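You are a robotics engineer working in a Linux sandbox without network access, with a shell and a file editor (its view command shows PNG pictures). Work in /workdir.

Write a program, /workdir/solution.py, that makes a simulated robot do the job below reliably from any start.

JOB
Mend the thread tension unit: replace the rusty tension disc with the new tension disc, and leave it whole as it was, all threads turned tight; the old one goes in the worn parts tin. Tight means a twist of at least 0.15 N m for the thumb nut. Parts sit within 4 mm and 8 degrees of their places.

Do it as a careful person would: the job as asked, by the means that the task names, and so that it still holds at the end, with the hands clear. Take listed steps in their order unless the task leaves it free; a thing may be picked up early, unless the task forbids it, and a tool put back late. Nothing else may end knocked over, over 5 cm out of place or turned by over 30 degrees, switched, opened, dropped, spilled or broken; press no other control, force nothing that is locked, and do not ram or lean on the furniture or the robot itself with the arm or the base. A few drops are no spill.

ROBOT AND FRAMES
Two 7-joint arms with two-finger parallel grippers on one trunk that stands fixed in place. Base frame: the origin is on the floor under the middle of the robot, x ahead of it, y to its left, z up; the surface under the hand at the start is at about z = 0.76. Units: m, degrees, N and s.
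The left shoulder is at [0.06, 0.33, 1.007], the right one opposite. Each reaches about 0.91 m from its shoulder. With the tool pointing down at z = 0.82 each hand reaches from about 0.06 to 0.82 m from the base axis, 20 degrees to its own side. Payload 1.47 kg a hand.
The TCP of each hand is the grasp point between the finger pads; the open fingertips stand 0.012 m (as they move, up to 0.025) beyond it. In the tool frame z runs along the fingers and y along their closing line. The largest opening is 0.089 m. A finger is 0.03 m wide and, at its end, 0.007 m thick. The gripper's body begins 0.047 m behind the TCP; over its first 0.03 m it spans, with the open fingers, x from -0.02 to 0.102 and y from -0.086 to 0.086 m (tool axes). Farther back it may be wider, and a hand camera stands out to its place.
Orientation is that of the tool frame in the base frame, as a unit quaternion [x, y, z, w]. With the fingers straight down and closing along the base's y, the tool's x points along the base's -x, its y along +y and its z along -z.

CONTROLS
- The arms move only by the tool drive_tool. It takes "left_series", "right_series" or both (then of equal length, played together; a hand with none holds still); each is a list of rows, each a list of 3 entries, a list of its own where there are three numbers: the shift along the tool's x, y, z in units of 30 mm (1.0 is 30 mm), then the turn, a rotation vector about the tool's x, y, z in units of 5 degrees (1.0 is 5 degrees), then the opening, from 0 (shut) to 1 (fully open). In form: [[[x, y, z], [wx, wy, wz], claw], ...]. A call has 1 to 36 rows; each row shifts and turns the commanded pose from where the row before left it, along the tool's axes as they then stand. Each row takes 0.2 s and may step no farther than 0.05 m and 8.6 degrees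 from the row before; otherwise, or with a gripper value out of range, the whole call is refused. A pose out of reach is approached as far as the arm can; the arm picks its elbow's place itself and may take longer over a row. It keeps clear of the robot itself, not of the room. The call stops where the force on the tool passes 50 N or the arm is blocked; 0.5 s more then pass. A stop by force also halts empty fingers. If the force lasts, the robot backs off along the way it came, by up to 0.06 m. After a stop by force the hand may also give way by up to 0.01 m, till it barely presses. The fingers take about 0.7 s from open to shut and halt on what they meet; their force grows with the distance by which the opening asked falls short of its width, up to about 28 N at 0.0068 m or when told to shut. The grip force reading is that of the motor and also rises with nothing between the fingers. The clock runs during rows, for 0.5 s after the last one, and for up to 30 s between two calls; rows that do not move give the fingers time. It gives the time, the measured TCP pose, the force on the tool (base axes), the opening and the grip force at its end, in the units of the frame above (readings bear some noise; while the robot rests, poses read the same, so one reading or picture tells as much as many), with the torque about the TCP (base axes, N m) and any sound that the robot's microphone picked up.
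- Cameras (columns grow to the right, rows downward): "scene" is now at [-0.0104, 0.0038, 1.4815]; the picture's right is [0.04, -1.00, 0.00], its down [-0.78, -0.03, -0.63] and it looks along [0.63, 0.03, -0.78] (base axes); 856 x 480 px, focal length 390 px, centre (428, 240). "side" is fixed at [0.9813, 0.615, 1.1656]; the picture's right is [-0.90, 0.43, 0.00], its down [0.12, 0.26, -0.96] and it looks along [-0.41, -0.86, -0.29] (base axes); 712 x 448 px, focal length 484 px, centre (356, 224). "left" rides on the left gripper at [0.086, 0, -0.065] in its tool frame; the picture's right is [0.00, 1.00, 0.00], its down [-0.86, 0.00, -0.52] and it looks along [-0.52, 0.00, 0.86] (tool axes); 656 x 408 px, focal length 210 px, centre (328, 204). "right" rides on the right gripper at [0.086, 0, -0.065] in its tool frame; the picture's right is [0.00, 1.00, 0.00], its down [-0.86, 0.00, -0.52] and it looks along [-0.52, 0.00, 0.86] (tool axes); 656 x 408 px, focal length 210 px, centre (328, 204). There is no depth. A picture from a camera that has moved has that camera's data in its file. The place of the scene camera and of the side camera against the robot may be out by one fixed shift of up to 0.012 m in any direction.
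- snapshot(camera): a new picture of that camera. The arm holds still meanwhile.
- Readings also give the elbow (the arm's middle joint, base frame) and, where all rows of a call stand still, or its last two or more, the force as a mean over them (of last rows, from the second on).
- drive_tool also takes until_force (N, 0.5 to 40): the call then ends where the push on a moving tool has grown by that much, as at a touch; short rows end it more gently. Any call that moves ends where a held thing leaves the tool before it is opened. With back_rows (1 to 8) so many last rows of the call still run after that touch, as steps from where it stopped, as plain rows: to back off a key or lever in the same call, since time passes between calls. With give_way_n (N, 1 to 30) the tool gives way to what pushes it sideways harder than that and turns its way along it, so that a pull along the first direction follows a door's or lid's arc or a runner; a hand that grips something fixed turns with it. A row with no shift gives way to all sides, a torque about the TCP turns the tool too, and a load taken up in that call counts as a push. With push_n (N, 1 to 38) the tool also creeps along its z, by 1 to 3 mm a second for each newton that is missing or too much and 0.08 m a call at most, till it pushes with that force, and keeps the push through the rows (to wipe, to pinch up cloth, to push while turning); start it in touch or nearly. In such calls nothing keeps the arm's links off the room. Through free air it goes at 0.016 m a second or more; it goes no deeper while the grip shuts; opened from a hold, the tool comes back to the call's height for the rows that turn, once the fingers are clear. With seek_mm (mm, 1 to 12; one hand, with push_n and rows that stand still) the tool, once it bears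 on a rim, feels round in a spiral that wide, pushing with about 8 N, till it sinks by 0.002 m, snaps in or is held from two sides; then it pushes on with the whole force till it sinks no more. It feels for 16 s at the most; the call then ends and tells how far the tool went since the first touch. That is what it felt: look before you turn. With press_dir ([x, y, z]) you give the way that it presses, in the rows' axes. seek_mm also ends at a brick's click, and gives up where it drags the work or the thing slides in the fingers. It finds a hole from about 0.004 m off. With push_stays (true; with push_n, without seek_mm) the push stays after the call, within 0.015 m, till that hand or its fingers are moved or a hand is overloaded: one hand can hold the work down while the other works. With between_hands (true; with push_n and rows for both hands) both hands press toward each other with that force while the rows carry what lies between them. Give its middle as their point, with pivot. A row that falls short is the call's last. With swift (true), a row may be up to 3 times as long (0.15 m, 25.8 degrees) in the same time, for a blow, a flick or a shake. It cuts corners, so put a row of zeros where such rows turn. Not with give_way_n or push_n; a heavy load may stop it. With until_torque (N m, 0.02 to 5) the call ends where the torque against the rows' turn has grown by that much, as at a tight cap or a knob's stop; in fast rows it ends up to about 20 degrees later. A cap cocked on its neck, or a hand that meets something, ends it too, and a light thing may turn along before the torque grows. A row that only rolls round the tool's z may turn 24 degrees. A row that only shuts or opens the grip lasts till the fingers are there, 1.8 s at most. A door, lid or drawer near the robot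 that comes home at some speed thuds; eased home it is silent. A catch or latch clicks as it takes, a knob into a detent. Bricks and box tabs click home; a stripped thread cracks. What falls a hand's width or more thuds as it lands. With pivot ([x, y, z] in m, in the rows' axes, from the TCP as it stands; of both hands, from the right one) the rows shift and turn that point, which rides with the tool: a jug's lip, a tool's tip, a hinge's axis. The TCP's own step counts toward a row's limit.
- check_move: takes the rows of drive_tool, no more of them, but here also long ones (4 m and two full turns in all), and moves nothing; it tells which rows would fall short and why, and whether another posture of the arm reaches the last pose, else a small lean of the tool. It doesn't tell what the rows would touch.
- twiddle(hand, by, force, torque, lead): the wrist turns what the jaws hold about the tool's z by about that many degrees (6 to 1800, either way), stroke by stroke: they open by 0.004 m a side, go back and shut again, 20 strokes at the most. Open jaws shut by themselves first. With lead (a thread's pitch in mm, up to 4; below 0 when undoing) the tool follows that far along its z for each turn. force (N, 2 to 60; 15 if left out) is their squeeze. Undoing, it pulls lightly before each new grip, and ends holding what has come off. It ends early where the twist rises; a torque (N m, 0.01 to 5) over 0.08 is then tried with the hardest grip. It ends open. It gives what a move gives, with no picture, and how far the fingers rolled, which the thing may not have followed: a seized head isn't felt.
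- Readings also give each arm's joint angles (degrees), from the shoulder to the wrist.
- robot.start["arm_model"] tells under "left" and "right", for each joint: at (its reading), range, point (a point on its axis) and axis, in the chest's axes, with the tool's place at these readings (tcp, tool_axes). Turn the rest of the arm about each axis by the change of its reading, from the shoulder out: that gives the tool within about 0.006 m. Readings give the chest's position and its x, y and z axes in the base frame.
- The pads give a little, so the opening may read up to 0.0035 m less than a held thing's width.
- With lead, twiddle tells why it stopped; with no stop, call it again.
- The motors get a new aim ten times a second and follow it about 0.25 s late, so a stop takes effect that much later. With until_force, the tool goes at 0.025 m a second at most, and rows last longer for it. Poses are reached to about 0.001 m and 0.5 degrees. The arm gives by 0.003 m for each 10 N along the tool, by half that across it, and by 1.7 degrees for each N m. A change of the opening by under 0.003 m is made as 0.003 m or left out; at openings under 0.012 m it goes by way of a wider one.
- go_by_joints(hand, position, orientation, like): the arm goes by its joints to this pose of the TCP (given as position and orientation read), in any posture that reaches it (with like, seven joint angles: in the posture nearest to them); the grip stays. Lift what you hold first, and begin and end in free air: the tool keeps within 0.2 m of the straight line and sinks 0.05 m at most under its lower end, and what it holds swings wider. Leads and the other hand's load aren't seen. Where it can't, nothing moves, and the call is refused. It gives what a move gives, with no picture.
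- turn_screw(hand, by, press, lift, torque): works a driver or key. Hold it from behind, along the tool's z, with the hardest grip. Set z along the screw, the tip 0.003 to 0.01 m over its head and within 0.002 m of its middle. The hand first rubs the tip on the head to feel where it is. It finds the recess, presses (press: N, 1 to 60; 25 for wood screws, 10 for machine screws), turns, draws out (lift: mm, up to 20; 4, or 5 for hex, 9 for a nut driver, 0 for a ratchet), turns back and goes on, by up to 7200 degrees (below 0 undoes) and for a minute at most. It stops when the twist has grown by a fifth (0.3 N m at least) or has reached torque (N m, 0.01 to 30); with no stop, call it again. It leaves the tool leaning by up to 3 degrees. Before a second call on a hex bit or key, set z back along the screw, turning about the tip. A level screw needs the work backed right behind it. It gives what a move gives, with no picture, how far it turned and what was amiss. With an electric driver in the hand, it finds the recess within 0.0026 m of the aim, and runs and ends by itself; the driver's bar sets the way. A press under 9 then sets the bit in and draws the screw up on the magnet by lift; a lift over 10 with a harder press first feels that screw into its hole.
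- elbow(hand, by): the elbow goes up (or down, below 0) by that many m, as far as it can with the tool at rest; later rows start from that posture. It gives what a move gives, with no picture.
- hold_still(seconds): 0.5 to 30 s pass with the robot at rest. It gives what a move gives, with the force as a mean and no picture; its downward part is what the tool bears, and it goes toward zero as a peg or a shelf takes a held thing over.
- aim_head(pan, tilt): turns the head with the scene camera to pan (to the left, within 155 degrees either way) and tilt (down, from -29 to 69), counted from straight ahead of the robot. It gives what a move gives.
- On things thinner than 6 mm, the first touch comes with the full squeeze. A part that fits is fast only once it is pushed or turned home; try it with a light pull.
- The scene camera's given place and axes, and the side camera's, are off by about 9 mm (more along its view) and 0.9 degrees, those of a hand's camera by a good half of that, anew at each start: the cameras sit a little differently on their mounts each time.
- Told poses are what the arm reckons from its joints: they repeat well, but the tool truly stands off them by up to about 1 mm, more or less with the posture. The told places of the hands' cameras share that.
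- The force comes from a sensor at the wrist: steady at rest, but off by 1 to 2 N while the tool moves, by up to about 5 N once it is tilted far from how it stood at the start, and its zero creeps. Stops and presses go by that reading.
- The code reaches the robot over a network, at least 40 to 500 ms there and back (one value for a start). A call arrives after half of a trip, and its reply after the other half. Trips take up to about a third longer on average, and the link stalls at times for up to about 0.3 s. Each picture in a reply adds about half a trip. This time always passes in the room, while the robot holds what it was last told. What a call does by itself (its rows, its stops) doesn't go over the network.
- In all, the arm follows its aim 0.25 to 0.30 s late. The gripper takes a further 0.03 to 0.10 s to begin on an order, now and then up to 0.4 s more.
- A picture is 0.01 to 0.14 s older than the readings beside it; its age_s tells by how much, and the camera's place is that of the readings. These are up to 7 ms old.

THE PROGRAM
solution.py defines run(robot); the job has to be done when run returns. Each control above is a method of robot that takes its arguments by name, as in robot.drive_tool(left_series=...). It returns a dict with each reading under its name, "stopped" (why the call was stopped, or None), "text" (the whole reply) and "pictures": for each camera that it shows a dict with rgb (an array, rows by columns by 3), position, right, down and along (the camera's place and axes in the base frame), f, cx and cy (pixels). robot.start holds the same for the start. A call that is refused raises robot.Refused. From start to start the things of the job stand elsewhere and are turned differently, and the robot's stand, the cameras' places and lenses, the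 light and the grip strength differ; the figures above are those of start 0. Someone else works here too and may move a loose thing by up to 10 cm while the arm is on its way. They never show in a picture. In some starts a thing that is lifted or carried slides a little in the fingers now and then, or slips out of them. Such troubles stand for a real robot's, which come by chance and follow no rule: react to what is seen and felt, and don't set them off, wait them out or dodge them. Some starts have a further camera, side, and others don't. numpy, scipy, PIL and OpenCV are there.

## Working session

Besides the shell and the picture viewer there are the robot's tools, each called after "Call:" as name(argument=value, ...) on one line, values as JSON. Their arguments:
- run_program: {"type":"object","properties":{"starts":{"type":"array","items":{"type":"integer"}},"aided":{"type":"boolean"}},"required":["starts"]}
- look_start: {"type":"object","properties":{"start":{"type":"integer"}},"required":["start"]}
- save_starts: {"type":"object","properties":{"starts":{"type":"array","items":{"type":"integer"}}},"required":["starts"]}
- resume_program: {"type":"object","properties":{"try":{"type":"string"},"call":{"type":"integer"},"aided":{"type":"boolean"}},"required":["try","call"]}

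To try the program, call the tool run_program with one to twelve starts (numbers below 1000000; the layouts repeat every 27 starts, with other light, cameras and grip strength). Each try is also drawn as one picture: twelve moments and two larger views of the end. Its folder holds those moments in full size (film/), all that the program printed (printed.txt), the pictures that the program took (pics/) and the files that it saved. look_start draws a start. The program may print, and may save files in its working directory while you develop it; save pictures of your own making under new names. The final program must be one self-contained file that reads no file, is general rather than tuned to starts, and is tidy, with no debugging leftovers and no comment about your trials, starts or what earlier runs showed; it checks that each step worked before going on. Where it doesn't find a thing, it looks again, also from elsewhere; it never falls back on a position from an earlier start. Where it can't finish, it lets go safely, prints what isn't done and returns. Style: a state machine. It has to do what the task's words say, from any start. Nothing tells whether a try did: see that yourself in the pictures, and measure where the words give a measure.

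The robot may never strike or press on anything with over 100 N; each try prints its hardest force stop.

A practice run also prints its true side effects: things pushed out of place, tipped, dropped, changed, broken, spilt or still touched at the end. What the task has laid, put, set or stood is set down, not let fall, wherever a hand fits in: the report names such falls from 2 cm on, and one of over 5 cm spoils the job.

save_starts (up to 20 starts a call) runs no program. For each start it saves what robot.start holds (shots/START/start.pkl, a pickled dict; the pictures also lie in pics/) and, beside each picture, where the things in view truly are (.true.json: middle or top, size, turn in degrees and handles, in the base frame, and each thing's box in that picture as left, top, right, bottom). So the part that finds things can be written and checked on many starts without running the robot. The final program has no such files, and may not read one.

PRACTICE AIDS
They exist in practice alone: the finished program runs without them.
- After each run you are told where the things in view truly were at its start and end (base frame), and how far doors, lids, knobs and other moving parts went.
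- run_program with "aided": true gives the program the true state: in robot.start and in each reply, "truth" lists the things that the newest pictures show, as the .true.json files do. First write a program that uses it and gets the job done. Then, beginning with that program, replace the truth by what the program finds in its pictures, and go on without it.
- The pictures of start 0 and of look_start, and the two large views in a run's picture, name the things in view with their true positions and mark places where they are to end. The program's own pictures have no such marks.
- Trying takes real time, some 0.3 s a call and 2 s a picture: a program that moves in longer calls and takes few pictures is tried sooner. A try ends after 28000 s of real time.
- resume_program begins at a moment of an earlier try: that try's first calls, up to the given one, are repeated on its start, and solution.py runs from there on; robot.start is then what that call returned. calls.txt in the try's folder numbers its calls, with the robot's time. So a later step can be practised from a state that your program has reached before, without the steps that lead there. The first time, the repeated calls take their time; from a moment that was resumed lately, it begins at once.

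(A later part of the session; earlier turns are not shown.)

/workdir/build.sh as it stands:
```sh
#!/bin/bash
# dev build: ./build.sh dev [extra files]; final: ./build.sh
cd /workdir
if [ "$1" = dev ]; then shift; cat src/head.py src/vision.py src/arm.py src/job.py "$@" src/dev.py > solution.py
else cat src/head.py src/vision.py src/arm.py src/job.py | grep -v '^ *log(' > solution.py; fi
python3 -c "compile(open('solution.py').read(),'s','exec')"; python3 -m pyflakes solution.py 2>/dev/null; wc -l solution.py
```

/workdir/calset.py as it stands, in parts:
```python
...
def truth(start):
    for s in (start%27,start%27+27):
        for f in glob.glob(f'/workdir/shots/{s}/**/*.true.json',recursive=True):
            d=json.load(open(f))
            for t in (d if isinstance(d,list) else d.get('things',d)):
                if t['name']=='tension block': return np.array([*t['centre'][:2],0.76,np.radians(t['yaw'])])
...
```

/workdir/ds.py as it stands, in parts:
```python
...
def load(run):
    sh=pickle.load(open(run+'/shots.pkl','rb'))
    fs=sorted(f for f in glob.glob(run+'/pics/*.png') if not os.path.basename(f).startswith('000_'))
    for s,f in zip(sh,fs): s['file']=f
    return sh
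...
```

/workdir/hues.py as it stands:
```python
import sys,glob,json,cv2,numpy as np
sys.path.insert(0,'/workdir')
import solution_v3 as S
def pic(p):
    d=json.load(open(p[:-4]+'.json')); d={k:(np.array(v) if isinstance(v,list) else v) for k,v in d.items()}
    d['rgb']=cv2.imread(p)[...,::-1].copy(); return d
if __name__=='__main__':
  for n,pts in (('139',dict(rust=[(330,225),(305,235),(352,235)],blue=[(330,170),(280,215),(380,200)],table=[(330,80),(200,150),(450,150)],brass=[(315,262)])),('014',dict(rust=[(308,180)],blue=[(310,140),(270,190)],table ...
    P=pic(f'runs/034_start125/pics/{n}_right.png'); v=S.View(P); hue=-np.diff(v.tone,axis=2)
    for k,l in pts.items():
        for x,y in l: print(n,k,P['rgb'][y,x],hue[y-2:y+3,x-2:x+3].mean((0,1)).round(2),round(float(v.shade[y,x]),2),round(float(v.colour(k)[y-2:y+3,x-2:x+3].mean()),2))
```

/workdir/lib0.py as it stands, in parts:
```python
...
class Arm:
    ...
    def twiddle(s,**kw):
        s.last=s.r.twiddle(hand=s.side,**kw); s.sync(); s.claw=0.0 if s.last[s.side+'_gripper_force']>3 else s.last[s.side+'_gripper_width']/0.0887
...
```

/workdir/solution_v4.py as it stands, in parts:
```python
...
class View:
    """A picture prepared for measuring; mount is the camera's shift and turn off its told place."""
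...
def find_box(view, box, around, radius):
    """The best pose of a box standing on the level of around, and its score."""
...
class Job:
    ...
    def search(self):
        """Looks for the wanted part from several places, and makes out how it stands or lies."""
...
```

```bash
cd /workdir && cat > solution.py <<'E'
import numpy as np
def show(tag, r):
    t=[(x['name'],x['yaw']) for x in r.get('truth',[]) if x['name'] in ('tension block','thumb nut')]
    print(tag, r['time_s'], r['left_joint angles'][6], r['left_wrist_torque'], r['left_ft_force'], r['stopped'], r.get('fingers rolled'), t)
    print('    ', [x for x in r['text'].split('\n') if not x.startswith(('time_s','left_','right_','chest','head'))])
def run(robot):
    show('start', robot.start)
    r=robot.snapshot(camera='left'); print([(x['name'],x['yaw']) for x in r.get('truth',[]) if x['name'] in ('tension block','thumb nut')])
    for i in range(4):
        show('tw', robot.twiddle(hand='left', by=45, force=60, torque=0.3, lead=1.0))
        r=robot.snapshot(camera='left'); print([(x['name'],x['yaw']) for x in r.get('truth',[]) if x['name'] in ('tension block','thumb nut')])
E
grep -h "twist<" runs/03[0-5]_start*/log.txt | cut -c1-330 | tail -40
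```

```text
#498 813s twist<tighten<work l [711.4, 79.7, 853.1] ln-0.3,0.5 yw147 j-4 F[0.2, -0.2, -0.1] Tz0.02 w39.1/0 fingers rolled: 33.0 strokes: 2 stopped: the twist at the wrist rose to the torque asked for 
#499 826s twist<tighten<work l [711.5, 79.6, 853.2] ln-0.2,0.5 yw145 j-6 F[0.1, -0.5, -0.3] Tz0.01 w38.0/0 fingers rolled: 1.0 strokes: 2 stopped: the twist at the wrist rose to the torque asked for 
#183 352s twist<tighten<work l [518.7, 37.6, 851.4] ln0.0,-0.2 yw104 j-37 F[-0.2, -0.1, -0.1] Tz0.01 w37.9/0 fingers rolled: 24.0 strokes: 2 stopped: the twist at the wrist rose to the torque asked for 
#184 365s twist<tighten<work l [518.5, 37.6, 851.6] ln-0.1,-0.1 yw100 j-40 F[-0.1, -0.4, -0.2] Tz0.01 w37.9/0 fingers rolled: 0.0 strokes: 2 stopped: the twist at the wrist rose to the torque asked for 
#209 383s twist<tighten<work l [707.6, 79.3, 849.9] ln-0.2,0.3 yw103 j-50 F[0.1, 0.4, 0.6] Tz-0.01 w38.9/0 fingers rolled: 45.0 strokes: 1 
#210 396s twist<tighten<work l [707.6, 79.4, 850.1] ln-0.2,0.3 yw100 j-53 F[-0.1, 0.5, 0.7] Tz-0.01 w38.1/0 fingers rolled: 1.0 strokes: 2 stopped: the twist at the wrist rose to the torque asked for 
#176 402s twist<tighten<work l [466.0, 90.7, 851.3] ln-0.2,0.2 yw135 j-12 F[-0.4, -0.1, 0.1] Tz0.00 w38.9/0 fingers rolled: 33.0 strokes: 2 stopped: the twist at the wrist rose to the torque asked for 
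#177 415s twist<tighten<work l [466.4, 90.4, 851.5] ln-0.2,0.2 yw130 j-17 F[0.0, -0.1, 0.4] Tz0.01 w37.9/0 fingers rolled: 1.0 strokes: 2 stopped: the twist at the wrist rose to the torque asked for 
#209 441s twist<tighten<work l [610.2, 53.6, 850.3] ln0.1,-0.0 yw133 j-18 F[0.3, 0.2, 0.0] Tz0.00 w38.8/0 fingers rolled: 33.0 strokes: 2 stopped: the twist at the wrist rose to the torque asked for blk[611, 53, 796] y-121 t0 nut[611, 53, 830] y149 t0
#210 454s twist<tighten<work l [610.3, 53.6, 850.4] ln0.1,-0.0 yw129 j-22 F[0.1, 0.1, 0.2] Tz0.00 w38.0/0 fingers rolled: 1.0 strokes: 2 stopped: the twist at the wrist rose to the torque asked for 
#185 349s twist<tighten<work l [518.3, 37.6, 851.5] ln-0.0,0.2 yw102 j-38 F[-0.1, -0.4, -0.2] Tz0.00 w37.9/0 fingers rolled: 18.0 strokes: 2 stopped: the twist at the wrist rose to the torque asked for cup[518, 37, 803] y-66 t0 spr[517, 38, 812] y-70 t0
#186 362s twist<tighten<work l [518.2, 37.7, 851.5] ln-0.2,0.1 yw99 j-41 F[-0.1, -0.1, 0.0] Tz0.01 w37.9/0 fingers rolled: 1.0 strokes: 2 stopped: the twist at the wrist rose to the torque asked for 
#218 424s twist<tighten<work r [651.4, -150.1, 851.1] ln0.1,0.1 yw158 j37 F[0.5, -0.1, -1.3] Tz0.00 w38.0/0 fingers rolled: 18.0 strokes: 2 stopped: the twist at the wrist rose to the torque asked for 
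#219 436s twist<tighten<work r [651.7, -150.3, 851.1] ln0.1,0.1 yw155 j40 F[0.6, -0.2, -1.3] Tz0.00 w38.0/0 fingers rolled: 1.0 strokes: 2 stopped: the twist at the wrist rose to the torque asked for 
#197 407s twist<tighten<work l [679.0, 70.9, 850.2] ln0.1,0.4 yw122 j-33 F[-0.2, 0.3, -0.4] Tz0.01 w38.1/0 fingers rolled: 24.0 strokes: 2 stopped: the twist at the wrist rose to the torque asked for 
#198 420s twist<tighten<work l [678.9, 71.0, 850.3] ln-0.1,0.3 yw119 j-35 F[-0.2, 0.3, -0.3] Tz0.00 w38.1/0 fingers rolled: 1.0 strokes: 2 stopped: the twist at the wrist rose to the torque asked for cup[678, 70, 803] y-32 t0
#178 379s twist<tighten<work r [557.8, -27.3, 852.1] ln0.1,-0.5 yw-167 j20 F[0.0, -0.5, -0.5] Tz-0.02 w38.8/0 fingers rolled: 33.0 strokes: 2 stopped: the twist at the wrist rose to the torque asked for 
#179 392s twist<tighten<work r [558.1, -27.4, 852.1] ln0.0,-0.3 yw-172 j25 F[0.0, -0.2, -0.3] Tz-0.01 w38.0/0 fingers rolled: 1.0 strokes: 2 stopped: the twist at the wrist rose to the torque asked for cup[556, -28, 803] y-76 t0
```

Call:
resume_program(try="036_start143", call=189, aided=true)

```text
start 143: the program ran to its end; ended at 412 s after 9 calls; force stops 0; side effects: none; picture: runs/037_start143/film.png
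truly, at the start (base frame, m): tension block middle [0.582, -0.112, 0.796], turned -100.0 degrees; new tension disc middle [0.692, 0.076, 0.764], turned -31.0 degrees; brass pressure disc middle [0.582, -0.112, 0.803], turned -100.0 degrees; tension spring middle [0.582, -0.112, 0.812], turned -100.0 degrees; thumb nut middle [0.582, -0.112, 0.83], turned -100.0 degrees; rusty tension disc middle [0.582, -0.112, 0.795], turned -100.0 degrees; worn parts tin top [0.579, 0.215, 0.764], turned -91.0 degrees; worn parts tin middle [0.579, 0.215, 0.771], turned -91.0 degrees
truly, at the end (base frame, m): tension block middle [0.583, -0.112, 0.796], turned -112.0 degrees; new tension disc middle [0.584, -0.112, 0.795], turned -62.0 degrees; brass pressure disc middle [0.583, -0.112, 0.803], turned -115.0 degrees; tension spring middle [0.582, -0.113, 0.812], turned -111.0 degrees; thumb nut middle [0.583, -0.112, 0.83], turned 158.0 degrees; rusty tension disc middle [0.582, 0.215, 0.768], turned -100.0 degrees; worn parts tin top [0.579, 0.215, 0.764], turned -91.0 degrees; power switch middle [0.855, -0.139, 0.796], slid to 0.0 (shut 0.0, open 0.022); felt offcut middle [0.712, 0.156, 0.765], turned 50.0 degrees; stitch pattern dial middle [0.894, -0.149, 0.895], turned to -60.0 degrees (shut -60.0, open 60.0); felt patch middle [0.82, -0.315, 0.761], turned -85.0 degrees; accessory drawer middle [0.892, -0.01, 0.788], slid to 0.0 (shut 0.0, open 0.065); felt offcut middle [0.688, 0.19, 0.765], turned -20.0 degrees; scrap tray middle [0.7, 0.19, 0.775], turned -90.0 degrees; stitch length dial middle [0.894, -0.149, 0.978], turned to -20.0 degrees (shut -60.0, open 60.0); worn parts tin middle [0.579, 0.215, 0.771], turned -91.0 degrees
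truly, parts that move: reverse button slides from 0 (shut) to 3 (open) mm: -0 at the start, -0 to -0 on the way, -0 at the end; start stop button slides from 0 (shut) to 3 (open) mm: -0 at the start, -0 to -0 on the way, -0 at the end; stitch length dial turns from -60 (shut) to 60 (open) degrees: -20 at the start, -20 to -20 on the way, -20 at the end; speed slider slides from 0 (shut) to 40 (open) mm: 0 at the start, 0 to 0 on the way, 0 at the end; power switch slides from 0 (shut) to 22 (open) mm: 0 at the start, 0 to 0 on the way, 0 at the end; stitch pattern dial turns from -60 (shut) to 60 (open) degrees: -60 at the start, -60 to -60 on the way, -60 at the end; bobbin winder lever slides from 0 (shut) to 20 (open) mm: -0 at the start, -0 to -0 on the way, -0 at the end; accessory drawer slides from 0 (shut) to 65 (open) mm: 0 at the start, 0 to 0 on the way, 0 at the end
start 358.2 -8.0 [-0.11, -0.1, 0.02] [-1.1, 0.1, 0.9] None None [('tension block', -111.0), ('thumb nut', -164.0)]
     ["left joints allow a turn about the tool's z of: [180.0, -200.0]"]
[('tension block', -111.0), ('thumb nut', -164.0)]
tw 373.3 -12.2 [0.01, -0.08, 0.0] [-0.6, -0.1, 0.2] the twist at the wrist rose to the torque asked for 33.0 [('tension block', -111.0), ('thumb nut', 168.0)]
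     ['fingers rolled: 33.0', 'strokes: 2', 'stopped: the twist at the wrist rose to the torque asked for']
[('tension block', -111.0), ('thumb nut', 168.0)]
tw 386.4 -16.7 [-0.09, -0.07, 0.01] [-0.5, 0.6, 0.2] the twist at the wrist rose to the torque asked for 1.0 [('tension block', -111.0), ('thumb nut', 164.0)]
     ['fingers rolled: 1.0', 'strokes: 2', 'stopped: the twist at the wrist rose to the torque asked for']
[('tension block', -111.0), ('thumb nut', 164.0)]
tw 399.1 -20.3 [-0.13, -0.04, 0.01] [-0.4, 0.8, 0.3] the twist at the wrist rose to the torque asked for 1.0 [('tension block', -111.0), ('thumb nut', 160.0)]
     ['fingers rolled: 1.0', 'strokes: 2', 'stopped: the twist at the wrist rose to the torque asked for']
[('tension block', -111.0), ('thumb nut', 160.0)]
tw 412.1 -23.9 [-0.14, -0.1, 0.0] [-0.7, 0.9, 0.1] the twist at the wrist rose to the torque asked for 1.0 [('tension block', -112.0), ('thumb nut', 158.0)]
     ['fingers rolled: 1.0', 'strokes: 2', 'stopped: the twist at the wrist rose to the torque asked for']
[('tension block', -112.0), ('thumb nut', 158.0)]
```

```bash
cd /workdir && ./build.sh dev; cat lg.sh
```

```text
1571 solution.py
#!/bin/bash
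# lg.sh run from to  : compact log between call numbers
awk -v a=$2 -v b=$3 '/^#/{n=substr($1,2)+0} n>=a&&n<=b' /workdir/runs/$1/log.txt | sed 's/_dropping<//; s/<work//; s/drive<//; s/set_opening/open/; s/feel_to<feel_down/feel/; s/ (right hand)//; s/ (left hand)//; s/ Tz-\?0.0[0-9]//; s/ t0//g' | cut -c1-${4:-220}
```

Call:
run_program(starts=[143], aided=true)

```text
start 143: the program ran to its end; ended at 419 s after 219 calls; force stops 0; side effects: none; picture: runs/038_start143/film.png
truly, at the start (base frame, m): tension block middle [0.582, -0.112, 0.796], turned -100.0 degrees; new tension disc middle [0.692, 0.076, 0.764], turned -31.0 degrees; brass pressure disc middle [0.582, -0.112, 0.803], turned -100.0 degrees; tension spring middle [0.582, -0.112, 0.812], turned -100.0 degrees; thumb nut middle [0.582, -0.112, 0.83], turned -100.0 degrees; rusty tension disc middle [0.582, -0.112, 0.795], turned -100.0 degrees; worn parts tin top [0.579, 0.215, 0.764], turned -91.0 degrees; worn parts tin middle [0.579, 0.215, 0.771], turned -91.0 degrees
truly, at the end (base frame, m): tension block middle [0.582, -0.113, 0.796], turned -101.0 degrees; new tension disc middle [0.582, -0.113, 0.795], turned -68.0 degrees; brass pressure disc middle [0.582, -0.113, 0.803], turned -114.0 degrees; tension spring middle [0.581, -0.114, 0.812], turned -126.0 degrees; thumb nut middle [0.582, -0.113, 0.83], turned 173.0 degrees; rusty tension disc middle [0.582, 0.214, 0.768], turned -104.0 degrees; worn parts tin top [0.579, 0.215, 0.764], turned -91.0 degrees; worn parts tin middle [0.579, 0.215, 0.771], turned -91.0 degrees; felt offcut middle [0.712, 0.156, 0.765], turned 50.0 degrees; felt offcut middle [0.688, 0.19, 0.765], turned -20.0 degrees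; scrap tray middle [0.7, 0.19, 0.775], turned -90.0 degrees; speed slider middle [0.895, 0.0, 0.983], slid to 0.0 (shut 0.0, open 0.04); stitch length dial middle [0.894, -0.149, 0.978], turned to -20.0 degrees (shut -60.0, open 60.0); felt offcut middle [0.715, 0.224, 0.765], turned -90.0 degrees; stitch pattern dial middle [0.894, -0.149, 0.895], turned to -60.0 degrees (shut -60.0, open 60.0); power switch middle [0.855, -0.139, 0.796], slid to 0.0 (shut 0.0, open 0.022)
truly, parts that move: reverse button slides from 0 (shut) to 3 (open) mm: -0 at the start, -0 to -0 on the way, -0 at the end; start stop button slides from 0 (shut) to 3 (open) mm: -0 at the start, -0 to -0 on the way, -0 at the end; stitch length dial turns from -60 (shut) to 60 (open) degrees: -20 at the start, -20 to -20 on the way, -20 at the end; speed slider slides from 0 (shut) to 40 (open) mm: 0 at the start, 0 to 0 on the way, 0 at the end; stitch pattern dial turns from -60 (shut) to 60 (open) degrees: -60 at the start, -60 to -60 on the way, -60 at the end; bobbin winder lever slides from 0 (shut) to 20 (open) mm: -0 at the start, -0 to -0 on the way, -0 at the end; accessory drawer slides from 0 (shut) to 65 (open) mm: 0 at the start, 0 to 0 on the way, 0 at the end; power switch slides from 0 (shut) to 22 (open) mm: 0 at the start, 0 to 0 on the way, 0 at the end
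GRASP: the thumb nut is not in the fingers
The tension unit is mended.
```

```bash
cd /workdir && cp solution_v4.py solution.py; ./lg.sh 038_start143 155 219 260; for d in runs/03[0-5]_start*; do [ -f $d/log.txt ] && grep -h "screw_down" $d/log.txt | grep -i "torque\|twist" | cut -c1-260; done | tail -30
```

```text
#155 269s move<go<travel<views_from l [583.1, 5.1, 949.1] ln-0.1,-0.2 yw139 j-6 F[-0.5, 0.4, 0.2] w88.8/0  
#156 snap 24 left look<views_from<search 
#157 270s move<go<travel<views_from l [582.7, 5.0, 949.2] ln-0.0,-0.2 yw-94 j114 F[-0.1, 0.2, -0.1] w88.8/0  
#158 snap 25 left look<views_from<search 
   rough thumb nut 0.8887091168861476 [0.6346 0.0473 0.7671]
#159 279s move<go<travel<views_from l [600.5, 5.3, 873.3] ln0.2,0.0 yw-88 j119 F[-0.2, 0.3, 0.4] w88.8/0  
#160 snap 26 left look<views_from<examine<search 
#161 281s move<go<travel<views_from l [600.4, 5.0, 873.0] ln-0.1,0.1 yw153 j8 F[-0.4, 0.2, 0.0] w88.8/0  
#162 snap 27 left look<views_from<examine<search 
#163 283s move<go<travel<views_from l [600.5, 5.7, 873.2] ln0.1,0.0 yw25 j-111 F[-0.3, 0.0, 0.0] w88.8/0  
#164 snap 28 left look<views_from<examine<search 
   close thumb nut 0.8575032791234012 [0.6356 0.0473 0.7671] [0. 0. 1.]
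   ends 1.8908302681181164
#165 291s move<go<travel<hover l [635.7, 47.5, 872.8] ln0.0,0.0 yw20 j-121 F[-0.1, 0.3, 0.2] w38.8/0  
#166 292s move<go<grasp l [635.2, 47.3, 822.5] ln0.0,0.0 yw20 j-120 F[-0.9, 0.8, 0.5] w38.8/0  
#167 295s feel_to<descend<grasp l [635.6, 46.9, 787.4] ln0.0,0.0 yw20 j-119 F[0.1, 0.2, 0.3] w38.8/0  
#168 296s open<grasp l [635.8, 47.4, 787.6] ln0.0,-0.1 yw20 j-119 F[-0.1, -0.5, 1.7] w25.2/27  nut[636, 47, 768] y-32
#169 298s lift<rise<lift_clear<grasp l [635.8, 47.8, 872.5] ln0.0,0.0 yw20 j-121 F[0.4, 0.4, -0.2] w25.2/27  nut[636, 47, 852] y-32
#170 300s move<go<travel<hover_over_stud l [583.0, -111.9, 875.0] ln0.0,0.0 yw20 j-109 F[-0.5, 0.2, 0.1] w25.2/27  nut[583, -112, 855] y-32
#171 304s move<go<travel<hover_over_stud l [582.0, -111.2, 874.2] ln0.1,-0.1 yw-83 j133 F[-0.4, 0.7, -0.8] w25.2/27  nut[581, -113, 854] y-135
#172 305s move<go<travel<hover_over_stud l [581.8, -111.6, 874.3] ln0.1,-0.1 yw-83 j133 F[-0.3, 0.7, -0.1] w25.2/27  
#173 snap 29 left look<hover_over_stud<fit 
   box tension block [ 0.5825 -0.1119  0.7596  1.4097] 0.8240413513732262
   held thumb nut [-0.0008] 0.5283724748253268
#174 306s move<go<fit l [582.0, -111.1, 867.2] ln0.2,-0.2 yw-83 j133 F[-0.3, 0.1, -0.2] w25.2/27  nut[582, -112, 847] y-135
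#175 308s feel<thread_on<fit l [582.8, -111.0, 859.4] ln0.2,-0.1 yw-83 j133 F[-0.6, 1.0, 0.0] w25.2/26 STOP 4: force nut[583, -112, 839] y-135
#176 309s feel<thread_on<fit l [583.2, -110.6, 856.5] ln0.1,-0.1 yw-83 j133 F[-0.4, -0.1, 0.3] w25.2/27 STOP 3: force nut[582, -112, 836] y-135
#177 310s feel<thread_on<fit l [582.8, -110.3, 856.5] ln0.1,-0.1 yw-83 j133 F[-0.2, -0.2, 0.5] w25.2/28 STOP 2: force 
#178 314s fit l [582.3, -111.0, 855.5] ln0.1,-0.0 yw-13 j-140 F[1.2, 0.6, 3.1] w25.2/27  
#179 314s lift<comes_away<fit l [582.3, -111.0, 855.5] ln0.2,-0.1 yw-13 j-140 F[2.5, -0.8, -1.3] w25.2/27  
#180 315s lift<comes_away<fit l [582.3, -110.9, 855.5] ln0.2,-0.3 yw-13 j-140 F[1.9, -0.1, 1.8] w25.2/27  
#181 316s open<let_go<fit l [581.5, -111.2, 854.0] ln-0.1,0.1 yw-13 j-140 F[0.2, 0.4, -0.3] w37.2/0  
#182 317s lift<rise<lift_clear<let_go l [581.0, -111.4, 870.2] ln-0.2,0.1 yw-13 j-140 F[0.1, 0.6, -0.9] w37.2/0  
#183 318s lift<rise<lift_clear<choose l [581.1, -111.8, 874.0] ln-0.1,0.1 yw-13 j-140 F[-0.6, 0.5, -0.3] w37.2/0  
#184 321s move<go<travel<hover_over_stud l [582.8, -111.9, 875.7] ln-0.1,0.1 yw-89 j128 F[-0.2, -0.2, -0.2] w37.2/0  
#185 snap 30 left look<hover_over_stud<reach_nut<screw_down 
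   box tension block [ 0.583  -0.1123  0.7596  1.409 ] 0.7459286310585193
#186 324s feel_to<descend<reach_nut<screw_down l [583.6, -112.7, 856.4] ln-0.1,0.1 yw-89 j127 F[-0.2, 0.1, 0.6] w37.2/0  
#187 325s regrip_nut<screw_down l [584.1, -112.2, 856.7] ln0.0,0.0 yw-56 j158 F[0.0, 0.3, 0.3] w37.2/0  
#188 326s open<regrip_nut<screw_down l [583.8, -112.2, 856.2] ln-0.1,-0.1 yw-56 j158 F[-0.1, 0.1, -0.4] w25.2/27  
#189 330s screw_down l [584.3, -111.7, 855.2] ln0.0,0.1 yw-16 j-143 F[1.0, 1.5, -0.2] w25.2/27  nut[582, -112, 835] y-25
#190 333s regrip_nut<screw_down l [583.6, -112.8, 855.8] ln0.1,0.1 yw-73 j142 F[-0.8, 0.3, 0.5] w36.4/0  
#191 334s open<regrip_nut<screw_down l [583.5, -112.6, 855.3] ln0.1,0.1 yw-73 j142 F[2.4, -0.4, 0.2] w24.8/27  blk[583, -112, 796] y-100 nut[583, -112, 835] y-25
#192 338s screw_down l [583.1, -112.8, 854.3] ln0.2,-0.1 yw-33 j-159 F[0.1, 0.3, -0.3] w24.8/27  blk[581, -113, 796] y-101 new[581, -113, 795] y-68 cup[581, -113, 803] y-114 spr[580, -113, 812] y-126 nut[581, -113, 834] y14
#193 342s regrip_nut<screw_down l [584.0, -111.9, 854.2] ln0.0,-0.2 yw-73 j141 F[-0.4, 0.6, 0.0] w36.0/0  
#194 343s open<regrip_nut<screw_down l [582.1, -112.8, 853.8] ln-0.2,-0.3 yw-74 j141 F[-3.4, 1.0, 0.8] w25.6/27  spr[580, -114, 812] y-126
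#195 347s screw_down l [582.7, -112.7, 852.8] ln-0.1,0.0 yw-34 j-160 F[-3.0, 0.6, 0.1] w25.6/27  cup[582, -113, 803] y-114 nut[581, -113, 833] y54
#196 351s regrip_nut<screw_down l [583.8, -112.5, 853.6] ln-0.1,-0.3 yw-73 j142 F[-0.5, 0.7, 0.6] w36.4/0  
#197 352s open<regrip_nut<screw_down l [582.3, -113.1, 853.1] ln-0.2,-0.4 yw-73 j142 F[-2.4, -1.4, 0.1] w25.2/27  cup[581, -113, 803] y-114
#198 355s screw_down l [583.3, -112.8, 852.1] ln0.1,0.1 yw-33 j-160 F[-0.9, -1.3, 0.0] w25.2/27  cup[582, -113, 803] y-114 nut[581, -113, 832] y96
#199 359s regrip_nut<screw_down l [583.4, -112.0, 852.3] ln0.1,-0.1 yw-74 j141 F[-0.1, 0.7, 0.0] w36.4/0  
#200 360s open<regrip_nut<screw_down l [582.4, -112.5, 851.6] ln0.2,-0.1 yw-74 j141 F[-1.6, 0.8, -0.1] w25.2/27  blk[582, -113, 796] y-101 nut[582, -113, 832] y96
#201 366s screw_down l [582.7, -112.3, 850.8] ln-0.1,0.0 yw-34 j-160 F[-0.5, 0.8, -0.1] w25.2/27  nut[582, -113, 831] y135
#202 370s regrip_nut<screw_down l [582.3, -113.0, 850.6] ln-0.1,0.1 yw-74 j141 F[-0.3, 0.7, -0.1] w36.0/0  
#203 371s open<regrip_nut<screw_down l [582.6, -113.1, 851.6] ln-0.1,0.1 yw-74 j141 F[0.6, 0.8, 1.0] w25.6/27  
#204 377s screw_down l [583.3, -112.1, 850.8] ln0.2,0.1 yw-8 j-135 F[1.2, 1.2, -0.1] w25.6/27 STOP 27: the torque grew by the amount asked new[582, -113, 795] y-68 spr[581, -114, 812] y-126 nut[582, -113, 830] y-159
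#205 380s regrip_nut<tighten l [582.1, -112.9, 851.3] ln0.1,0.1 yw127 j-8 F[-0.3, 0.6, 0.0] w36.4/0  
#206 381s open<regrip_nut<tighten l [582.6, -112.6, 851.7] ln0.1,0.2 yw127 j-8 F[1.1, 1.4, 0.6] w24.8/27  
#207 394s twist<tighten l [582.4, -112.8, 851.7] ln0.1,0.1 yw102 j-31 F[-0.1, 0.6, 0.2] w38.0/0 fingers rolled: 24.0 strokes: 2 stopped: the twist at the wrist rose to the torque asked for 
#208 407s twist<tighten l [582.4, -112.8, 851.7] ln0.2,0.0 yw98 j-35 F[-0.2, 0.6, 0.5] w38.0/0 fingers rolled: 1.0 strokes: 2 stopped: the twist at the wrist rose to the torque asked for spr[580, -114, 812] y-126
#209 408s open<let_go<tighten l [582.4, -112.9, 851.7] ln0.2,0.0 yw98 j-35 F[0.0, 0.8, 0.3] w50.0/0  
#210 409s lift<rise<lift_clear<let_go l [582.3, -112.6, 873.1] ln0.2,0.0 yw98 j-35 F[-0.4, 0.5, 0.0] w50.0/0  
#211 410s move<go<travel<hover_over_stud l [582.6, -112.6, 874.0] ln0.2,0.0 yw98 j-35 F[-0.4, 0.7, 0.1] w50.0/0  
#212 snap 31 left look<hover_over_stud<inspect 
   box tension block [ 0.5819 -0.1128  0.7596  1.3793] 0.7753366991842796
#213 412s move<go<feel_top<inspect l [581.6, -112.7, 878.9] ln0.2,0.0 yw98 j-35 F[0.0, 1.1, -0.1] w11.2/0  
#214 412s open<feel_top<inspect l [581.8, -112.6, 879.2] ln0.2,0.0 yw98 j-35 F[-0.2, 1.3, 0.0] w11.2/0  
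#215 414s feel<feel_top<inspect l [581.6, -112.9, 862.8] ln-0.0,0.2 yw98 j-35 F[-0.6, 1.0, 1.2] w10.8/0 STOP 6: force spr[581, -114, 812] y-126
#216 415s feel<feel_top<inspect l [581.7, -112.8, 862.8] ln-0.0,0.2 yw98 j-35 F[-0.2, 1.0, 0.7] w11.2/0 STOP 2: force 
#217 416s lift<feel_top<inspect l [582.0, -112.8, 872.7] ln0.2,0.0 yw98 j-35 F[-0.3, 0.3, 0.9] w11.2/0  
#218 417s lift<withdraw<inspect l [582.1, -112.8, 872.4] ln0.2,0.0 yw98 j-35 F[0.0, 0.8, 0.3] w11.2/0  
#219 419s move<withdraw<inspect l [492.7, -36.2, 1009.4] ln-0.2,-0.0 yw98 j-37 F[-0.3, 0.8, -0.3] w11.2/0  
#495 795s drive<_dropping<screw_down<work l [711.3, 80.2, 853.0] ln-0.4,0.1 yw-172 j34 F[-1.6, -0.5, 0.7] Tz-0.06 w25.5/27 STOP 11 (left hand): the torque grew by the amount asked nut[710, 80, 830] y37 t0
#180 334s drive<screw_down<work l [518.1, 38.3, 850.5] ln-0.1,-0.2 yw16 j-119 F[-0.7, -0.6, 0.0] Tz-0.06 w24.8/28 STOP 24 (left hand): the torque grew by the amount asked cup[519, 38, 803] y-66 t0 spr[518, 40, 812] y-70 t0 nut[518, 38, 830] y-150 t0
#206 373s drive<screw_down<work l [708.0, 80.3, 850.0] ln-0.2,0.2 yw32 j-116 F[0.4, 0.1, 0.6] Tz-0.09 w25.2/28 STOP 24 (left hand): the torque grew by the amount asked nut[708, 81, 830] y-155 t0
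#173 382s drive<screw_down<work l [466.6, 91.1, 850.7] ln-0.0,0.1 yw0 j-145 F[-0.5, 1.4, 0.5] Tz-0.10 w25.7/29 STOP 27 (left hand): the torque grew by the amount asked nut[466, 91, 830] y116 t0
#206 422s drive<screw_down<work l [610.7, 53.4, 849.9] ln0.3,0.2 yw27 j-117 F[0.5, 0.6, 0.4] Tz-0.05 w25.5/28 STOP 24 (left hand): the torque grew by the amount asked blk[610, 53, 796] y-121 t0 nut[610, 53, 830] y175 t0
#182 332s drive<screw_down<work l [518.8, 37.4, 850.5] ln0.1,0.0 yw21 j-113 F[0.1, -0.9, -0.1] Tz-0.08 w24.8/28 STOP 24 (left hand): the torque grew by the amount asked nut[518, 37, 830] y-147 t0
#215 407s drive<screw_down<work r [651.0, -150.1, 850.4] ln0.0,0.0 yw72 j116 F[0.0, -0.4, -1.1] Tz-0.09 w24.8/28 STOP 24 (right hand): the torque grew by the amount asked nut[651, -151, 830] y-1 t0
#194 390s drive<screw_down<work l [679.3, 71.3, 848.8] ln-0.1,0.4 yw34 j-114 F[-1.0, 3.3, -0.1] Tz-0.06 w24.8/28 STOP 25 (left hand): the torque grew by the amount asked cup[679, 70, 803] y-32 t0 nut[679, 70, 830] y-104 t0
#175 360s drive<screw_down<work r [556.4, -27.6, 850.0] ln-0.1,-0.1 yw93 j113 F[-1.0, -1.7, -0.5] Tz-0.07 w25.3/28 STOP 24 (right hand): the torque grew by the amount asked nut[557, -27, 830] y-3 t0
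```

```bash
cd /workdir && cat > solution.py <<'E'
import numpy as np
def show(tag, r):
    t=[(x['name'],x['yaw'],x['centre']) for x in r.get('truth',[]) if x['name'] in ('tension block','thumb nut')]
    print(tag, r['time_s'], r['left_position'], r['left_joint angles'][6], r['left_wrist_torque'], r['left_ft_force'], r['left_gripper_width'], r['stopped'], t)
def run(robot):
    show('start', robot.start)
    r=robot.snapshot(camera='left'); print([(x['name'],x['yaw']) for x in r.get('truth',[]) if x['name'] in ('tension block','thumb nut')])
    show('stroke', robot.drive_tool(left_series=[[[0,0,0],[0,0,320/27/5],0]]*27, until_torque=0.1))
    r=robot.snapshot(camera='left'); print([(x['name'],x['yaw']) for x in r.get('truth',[]) if x['name'] in ('tension block','thumb nut')])
E
```

```text
(no output)
```

Call:
resume_program(try="036_start143", call=186, aided=true)

```text
start 143: the program ran to its end; ended at 355 s after 3 calls; force stops 0; side effects: tu nut is still touched; picture: runs/039_start143/film.png
truly, at the start (base frame, m): tension block middle [0.582, -0.112, 0.796], turned -100.0 degrees; new tension disc middle [0.692, 0.076, 0.764], turned -31.0 degrees; brass pressure disc middle [0.582, -0.112, 0.803], turned -100.0 degrees; tension spring middle [0.582, -0.112, 0.812], turned -100.0 degrees; thumb nut middle [0.582, -0.112, 0.83], turned -100.0 degrees; rusty tension disc middle [0.582, -0.112, 0.795], turned -100.0 degrees; worn parts tin top [0.579, 0.215, 0.764], turned -91.0 degrees; worn parts tin middle [0.579, 0.215, 0.771], turned -91.0 degrees
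truly, at the end (base frame, m): tension block middle [0.582, -0.112, 0.796], turned -111.0 degrees; new tension disc middle [0.583, -0.113, 0.795], turned -62.0 degrees; brass pressure disc middle [0.582, -0.113, 0.803], turned -114.0 degrees; tension spring middle [0.581, -0.113, 0.812], turned -111.0 degrees; thumb nut middle [0.582, -0.112, 0.83], turned -164.0 degrees; rusty tension disc middle [0.582, 0.215, 0.768], turned -100.0 degrees; worn parts tin top [0.579, 0.215, 0.764], turned -91.0 degrees; power switch middle [0.855, -0.139, 0.796], slid to 0.0 (shut 0.0, open 0.022); felt offcut middle [0.712, 0.156, 0.765], turned 50.0 degrees; stitch pattern dial middle [0.894, -0.149, 0.895], turned to -60.0 degrees (shut -60.0, open 60.0); felt patch middle [0.82, -0.315, 0.761], turned -85.0 degrees; accessory drawer middle [0.892, -0.01, 0.788], slid to 0.0 (shut 0.0, open 0.065); felt offcut middle [0.688, 0.19, 0.765], turned -20.0 degrees; scrap tray middle [0.7, 0.19, 0.775], turned -90.0 degrees; stitch length dial middle [0.894, -0.149, 0.978], turned to -20.0 degrees (shut -60.0, open 60.0); worn parts tin middle [0.579, 0.215, 0.771], turned -91.0 degrees
truly, parts that move: reverse button slides from 0 (shut) to 3 (open) mm: -0 at the start, -0 to -0 on the way, -0 at the end; start stop button slides from 0 (shut) to 3 (open) mm: -0 at the start, -0 to -0 on the way, -0 at the end; stitch length dial turns from -60 (shut) to 60 (open) degrees: -20 at the start, -20 to -20 on the way, -20 at the end; speed slider slides from 0 (shut) to 40 (open) mm: 0 at the start, 0 to 0 on the way, 0 at the end; power switch slides from 0 (shut) to 22 (open) mm: 0 at the start, 0 to 0 on the way, 0 at the end; stitch pattern dial turns from -60 (shut) to 60 (open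) degrees: -60 at the start, -60 to -60 on the way, -60 at the end; bobbin winder lever slides from 0 (shut) to 20 (open) mm: -0 at the start, -0 to -0 on the way, -0 at the end; accessory drawer slides from 0 (shut) to 65 (open) mm: 0 at the start, 0 to 0 on the way, 0 at the end
start 349.0 [0.5856, -0.1115, 0.8499] 140.6 [-0.09, -0.02, -0.02] [2.1, 1.3, 0.1] 0.0256 None [('tension block', -109.0, [0.584, -0.111, 0.796]), ('thumb nut', 134.0, [0.584, -0.111, 0.831])]
[('tension block', -109.0), ('thumb nut', 134.0)]
stroke 354.9 [0.5846, -0.112, 0.8485] -138.7 [-0.06, 0.05, -0.05] [-1.7, 1.7, 0.1] 0.0256 stopped in row 27 (left hand): the torque grew by the amount asked; the commanded pose is now the measured one [('tension block', -111.0, [0.582, -0.112, 0.796]), ('thumb nut', -164.0, [0.582, -0.112, 0.83])]
[('tension block', -111.0), ('thumb nut', -164.0)]
```

```bash
cd /workdir && cp solution_v4.py solution.py && cat > t_turn2.py <<'E'
import sys,glob,json,re,numpy as np,cv2
from multiprocessing import Pool
import solution_v4 as S
from calset import truth
cv2.setNumThreads(1)
def pic(p):
    j=json.load(open(p[:-4]+'.json')); j['rgb']=cv2.imread(p)[...,::-1].copy()
    for k in ('position','right','down','along'): j[k]=np.array(j[k])
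    return j
def one(d):
    s=int(d.split('start')[1]); T=truth(s)
    ps=sorted((p for p in glob.glob(d+'/pics/*.png') if re.search('left|right',p) and '/000_' not in p),key=lambda p:int(p.split('/')[-1].split('_')[0]))
    if len(ps)<8: return d,None
    out=[]
    for p in (ps[1],ps[-2],ps[-1]):
        pose,sc=S.find_box(S.View(pic(p)),S.BLOCK,T[:3],0.12); out.append(np.degrees(pose[3]))
    return d,[round((o-out[0]+90)%180-90,1) for o in out[1:]]
if __name__=='__main__':
    ds=[d for d in sorted(glob.glob('runs/0*_start*')) if int(d.split('start')[1])>=100 and int(d[5:8]) not in (37,39)]
    for d,r in Pool(2).map(one,ds): print(d[5:],r,end='; ')
E
python3 t_turn2.py
```

```text
025_start100 [np.float64(-0.1), np.float64(0.1)]; 025_start101 [np.float64(-0.8), np.float64(-0.4)]; 025_start102 [np.float64(-0.1), np.float64(0.2)]; 025_start103 [np.float64(-0.8), np.float64(0.0)]; 025_start104 [np.float64(-0.7), np.float64(0.0)]; 025_start105 [np.float64(-61.2), np.float64(1.0)]; 025_start106 [np.float64(-2.0), np.float64(-1.9)]; 025_start107 [np.float64(-2.6), np.float64(-2.4)]; 025_start108 [np.float64(-0.7), np.float64(-1.3)]; 025_start109 [np.float64(0.4), np.float64(-0.2)]; 025_start110 [np.float64(2.5), np.float64(2.7)]; 025_start111 [np.float64(0.1), np.float64(-0.7)]; 031_start112 [np.float64(0.3), np.float64(-1.2)]; 031_start113 [np.float64(0.0), np.float64(0.8)]; 031_start114 [np.float64(-0.3), np.float64(-0.2)]; 031_start115 [np.float64(-0.2), np.float64(-0.4)]; 031_start116 [np.float64(0.4), np.float64(-0.3)]; 031_start117 [np.float64(0.9), np.float64(1.4)]; 031_start118 [np.float64(-1.5), np.float64(-2.0)]; 031_start119 [np.float64(-0.2), np.float64(-0.2)]; 031_start120 [np.float64(-1.0), np.float64(-4.5)]; 031_start121 [np.float64(-0.4), np.float64(-0.6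)]; 031_start122 [np.float64(-0.5), np.float64(-0.3)]; 031_start123 [np.float64(1.8), np.float64(1.8)]; 032_start123 [np.float64(0.4), np.float64(-1.6)]; 033_start112 [np.float64(-0.2), np.float64(-1.1)]; 033_start117 [np.float64(0.0), np.float64(0.3)]; 033_start120 [np.float64(0.8), np.float64(-1.9)]; 033_start123 [np.float64(0.7), np.float64(-1.5)]; 034_start124 [np.float64(-0.1), np.float64(0.0)]; 034_start125 [np.float64(-89.5), np.float64(0.6)]; 034_start126 [np.float64(1.2), np.float64(-1.4)]; 034_start127 [np.float64(0.5), np.float64(0.2)]; 034_start128 [np.float64(-0.6), np.float64(2.7)]; 034_start129 [np.float64(-0.3), np.float64(-0.8)]; 034_start130 [np.float64(-0.5), np.float64(-0.0)]; 034_start131 [np.float64(-0.4), np.float64(-0.4)]; 034_start132 [np.float64(1.6), np.float64(1.4)]; 034_start133 [np.float64(-2.5), np.float64(-2.9)]; 034_start134 [np.float64(-0.1), np.float64(-1.1)]; 034_start135 [np.float64(-0.3), np.float64(-0.4)]; 035_start125 [np.float64(-0.7), np.float64(-1.6)]; 035_start126 [np.float64(-0.3), np.float64(-0.6)]; 035_start128 [np.float64(0.2), np.float64(1.5)]; 036_start136 [np.float64(0.1), np.float64(-0.5)]; 036_start137 [np.float64(-0.1), np.float64(-0.3)]; 036_start138 [np.float64(-0.2), np.float64(0.1)]; 036_start139 [np.float64(-0.6), np.float64(-1.2)]; 036_start140 [np.float64(-0.9), np.float64(1.2)]; 036_start141 [np.float64(-0.3), np.float64(-0.2)]; 036_start142 [np.float64(1.1), np.float64(1.2)]; 036_start143 [np.float64(0.0), np.float64(-12.1)]; 036_start144 [np.float64(0.3), np.float64(-0.7)]; 036_start145 [np.float64(1.3), np.float64(-1.4)]; 036_start146 [np.float64(-0.5), np.float64(-1.1)]; 036_start147 [np.float64(1.0), np.float64(-1.4)]; 038_start143 [np.float64(0.1), np.float64(-1.6)]; 
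```

```bash
cd /workdir && ./build.sh && diff solution.py solution_v4.py && echo same
```

```text
1515 solution.py
same
```

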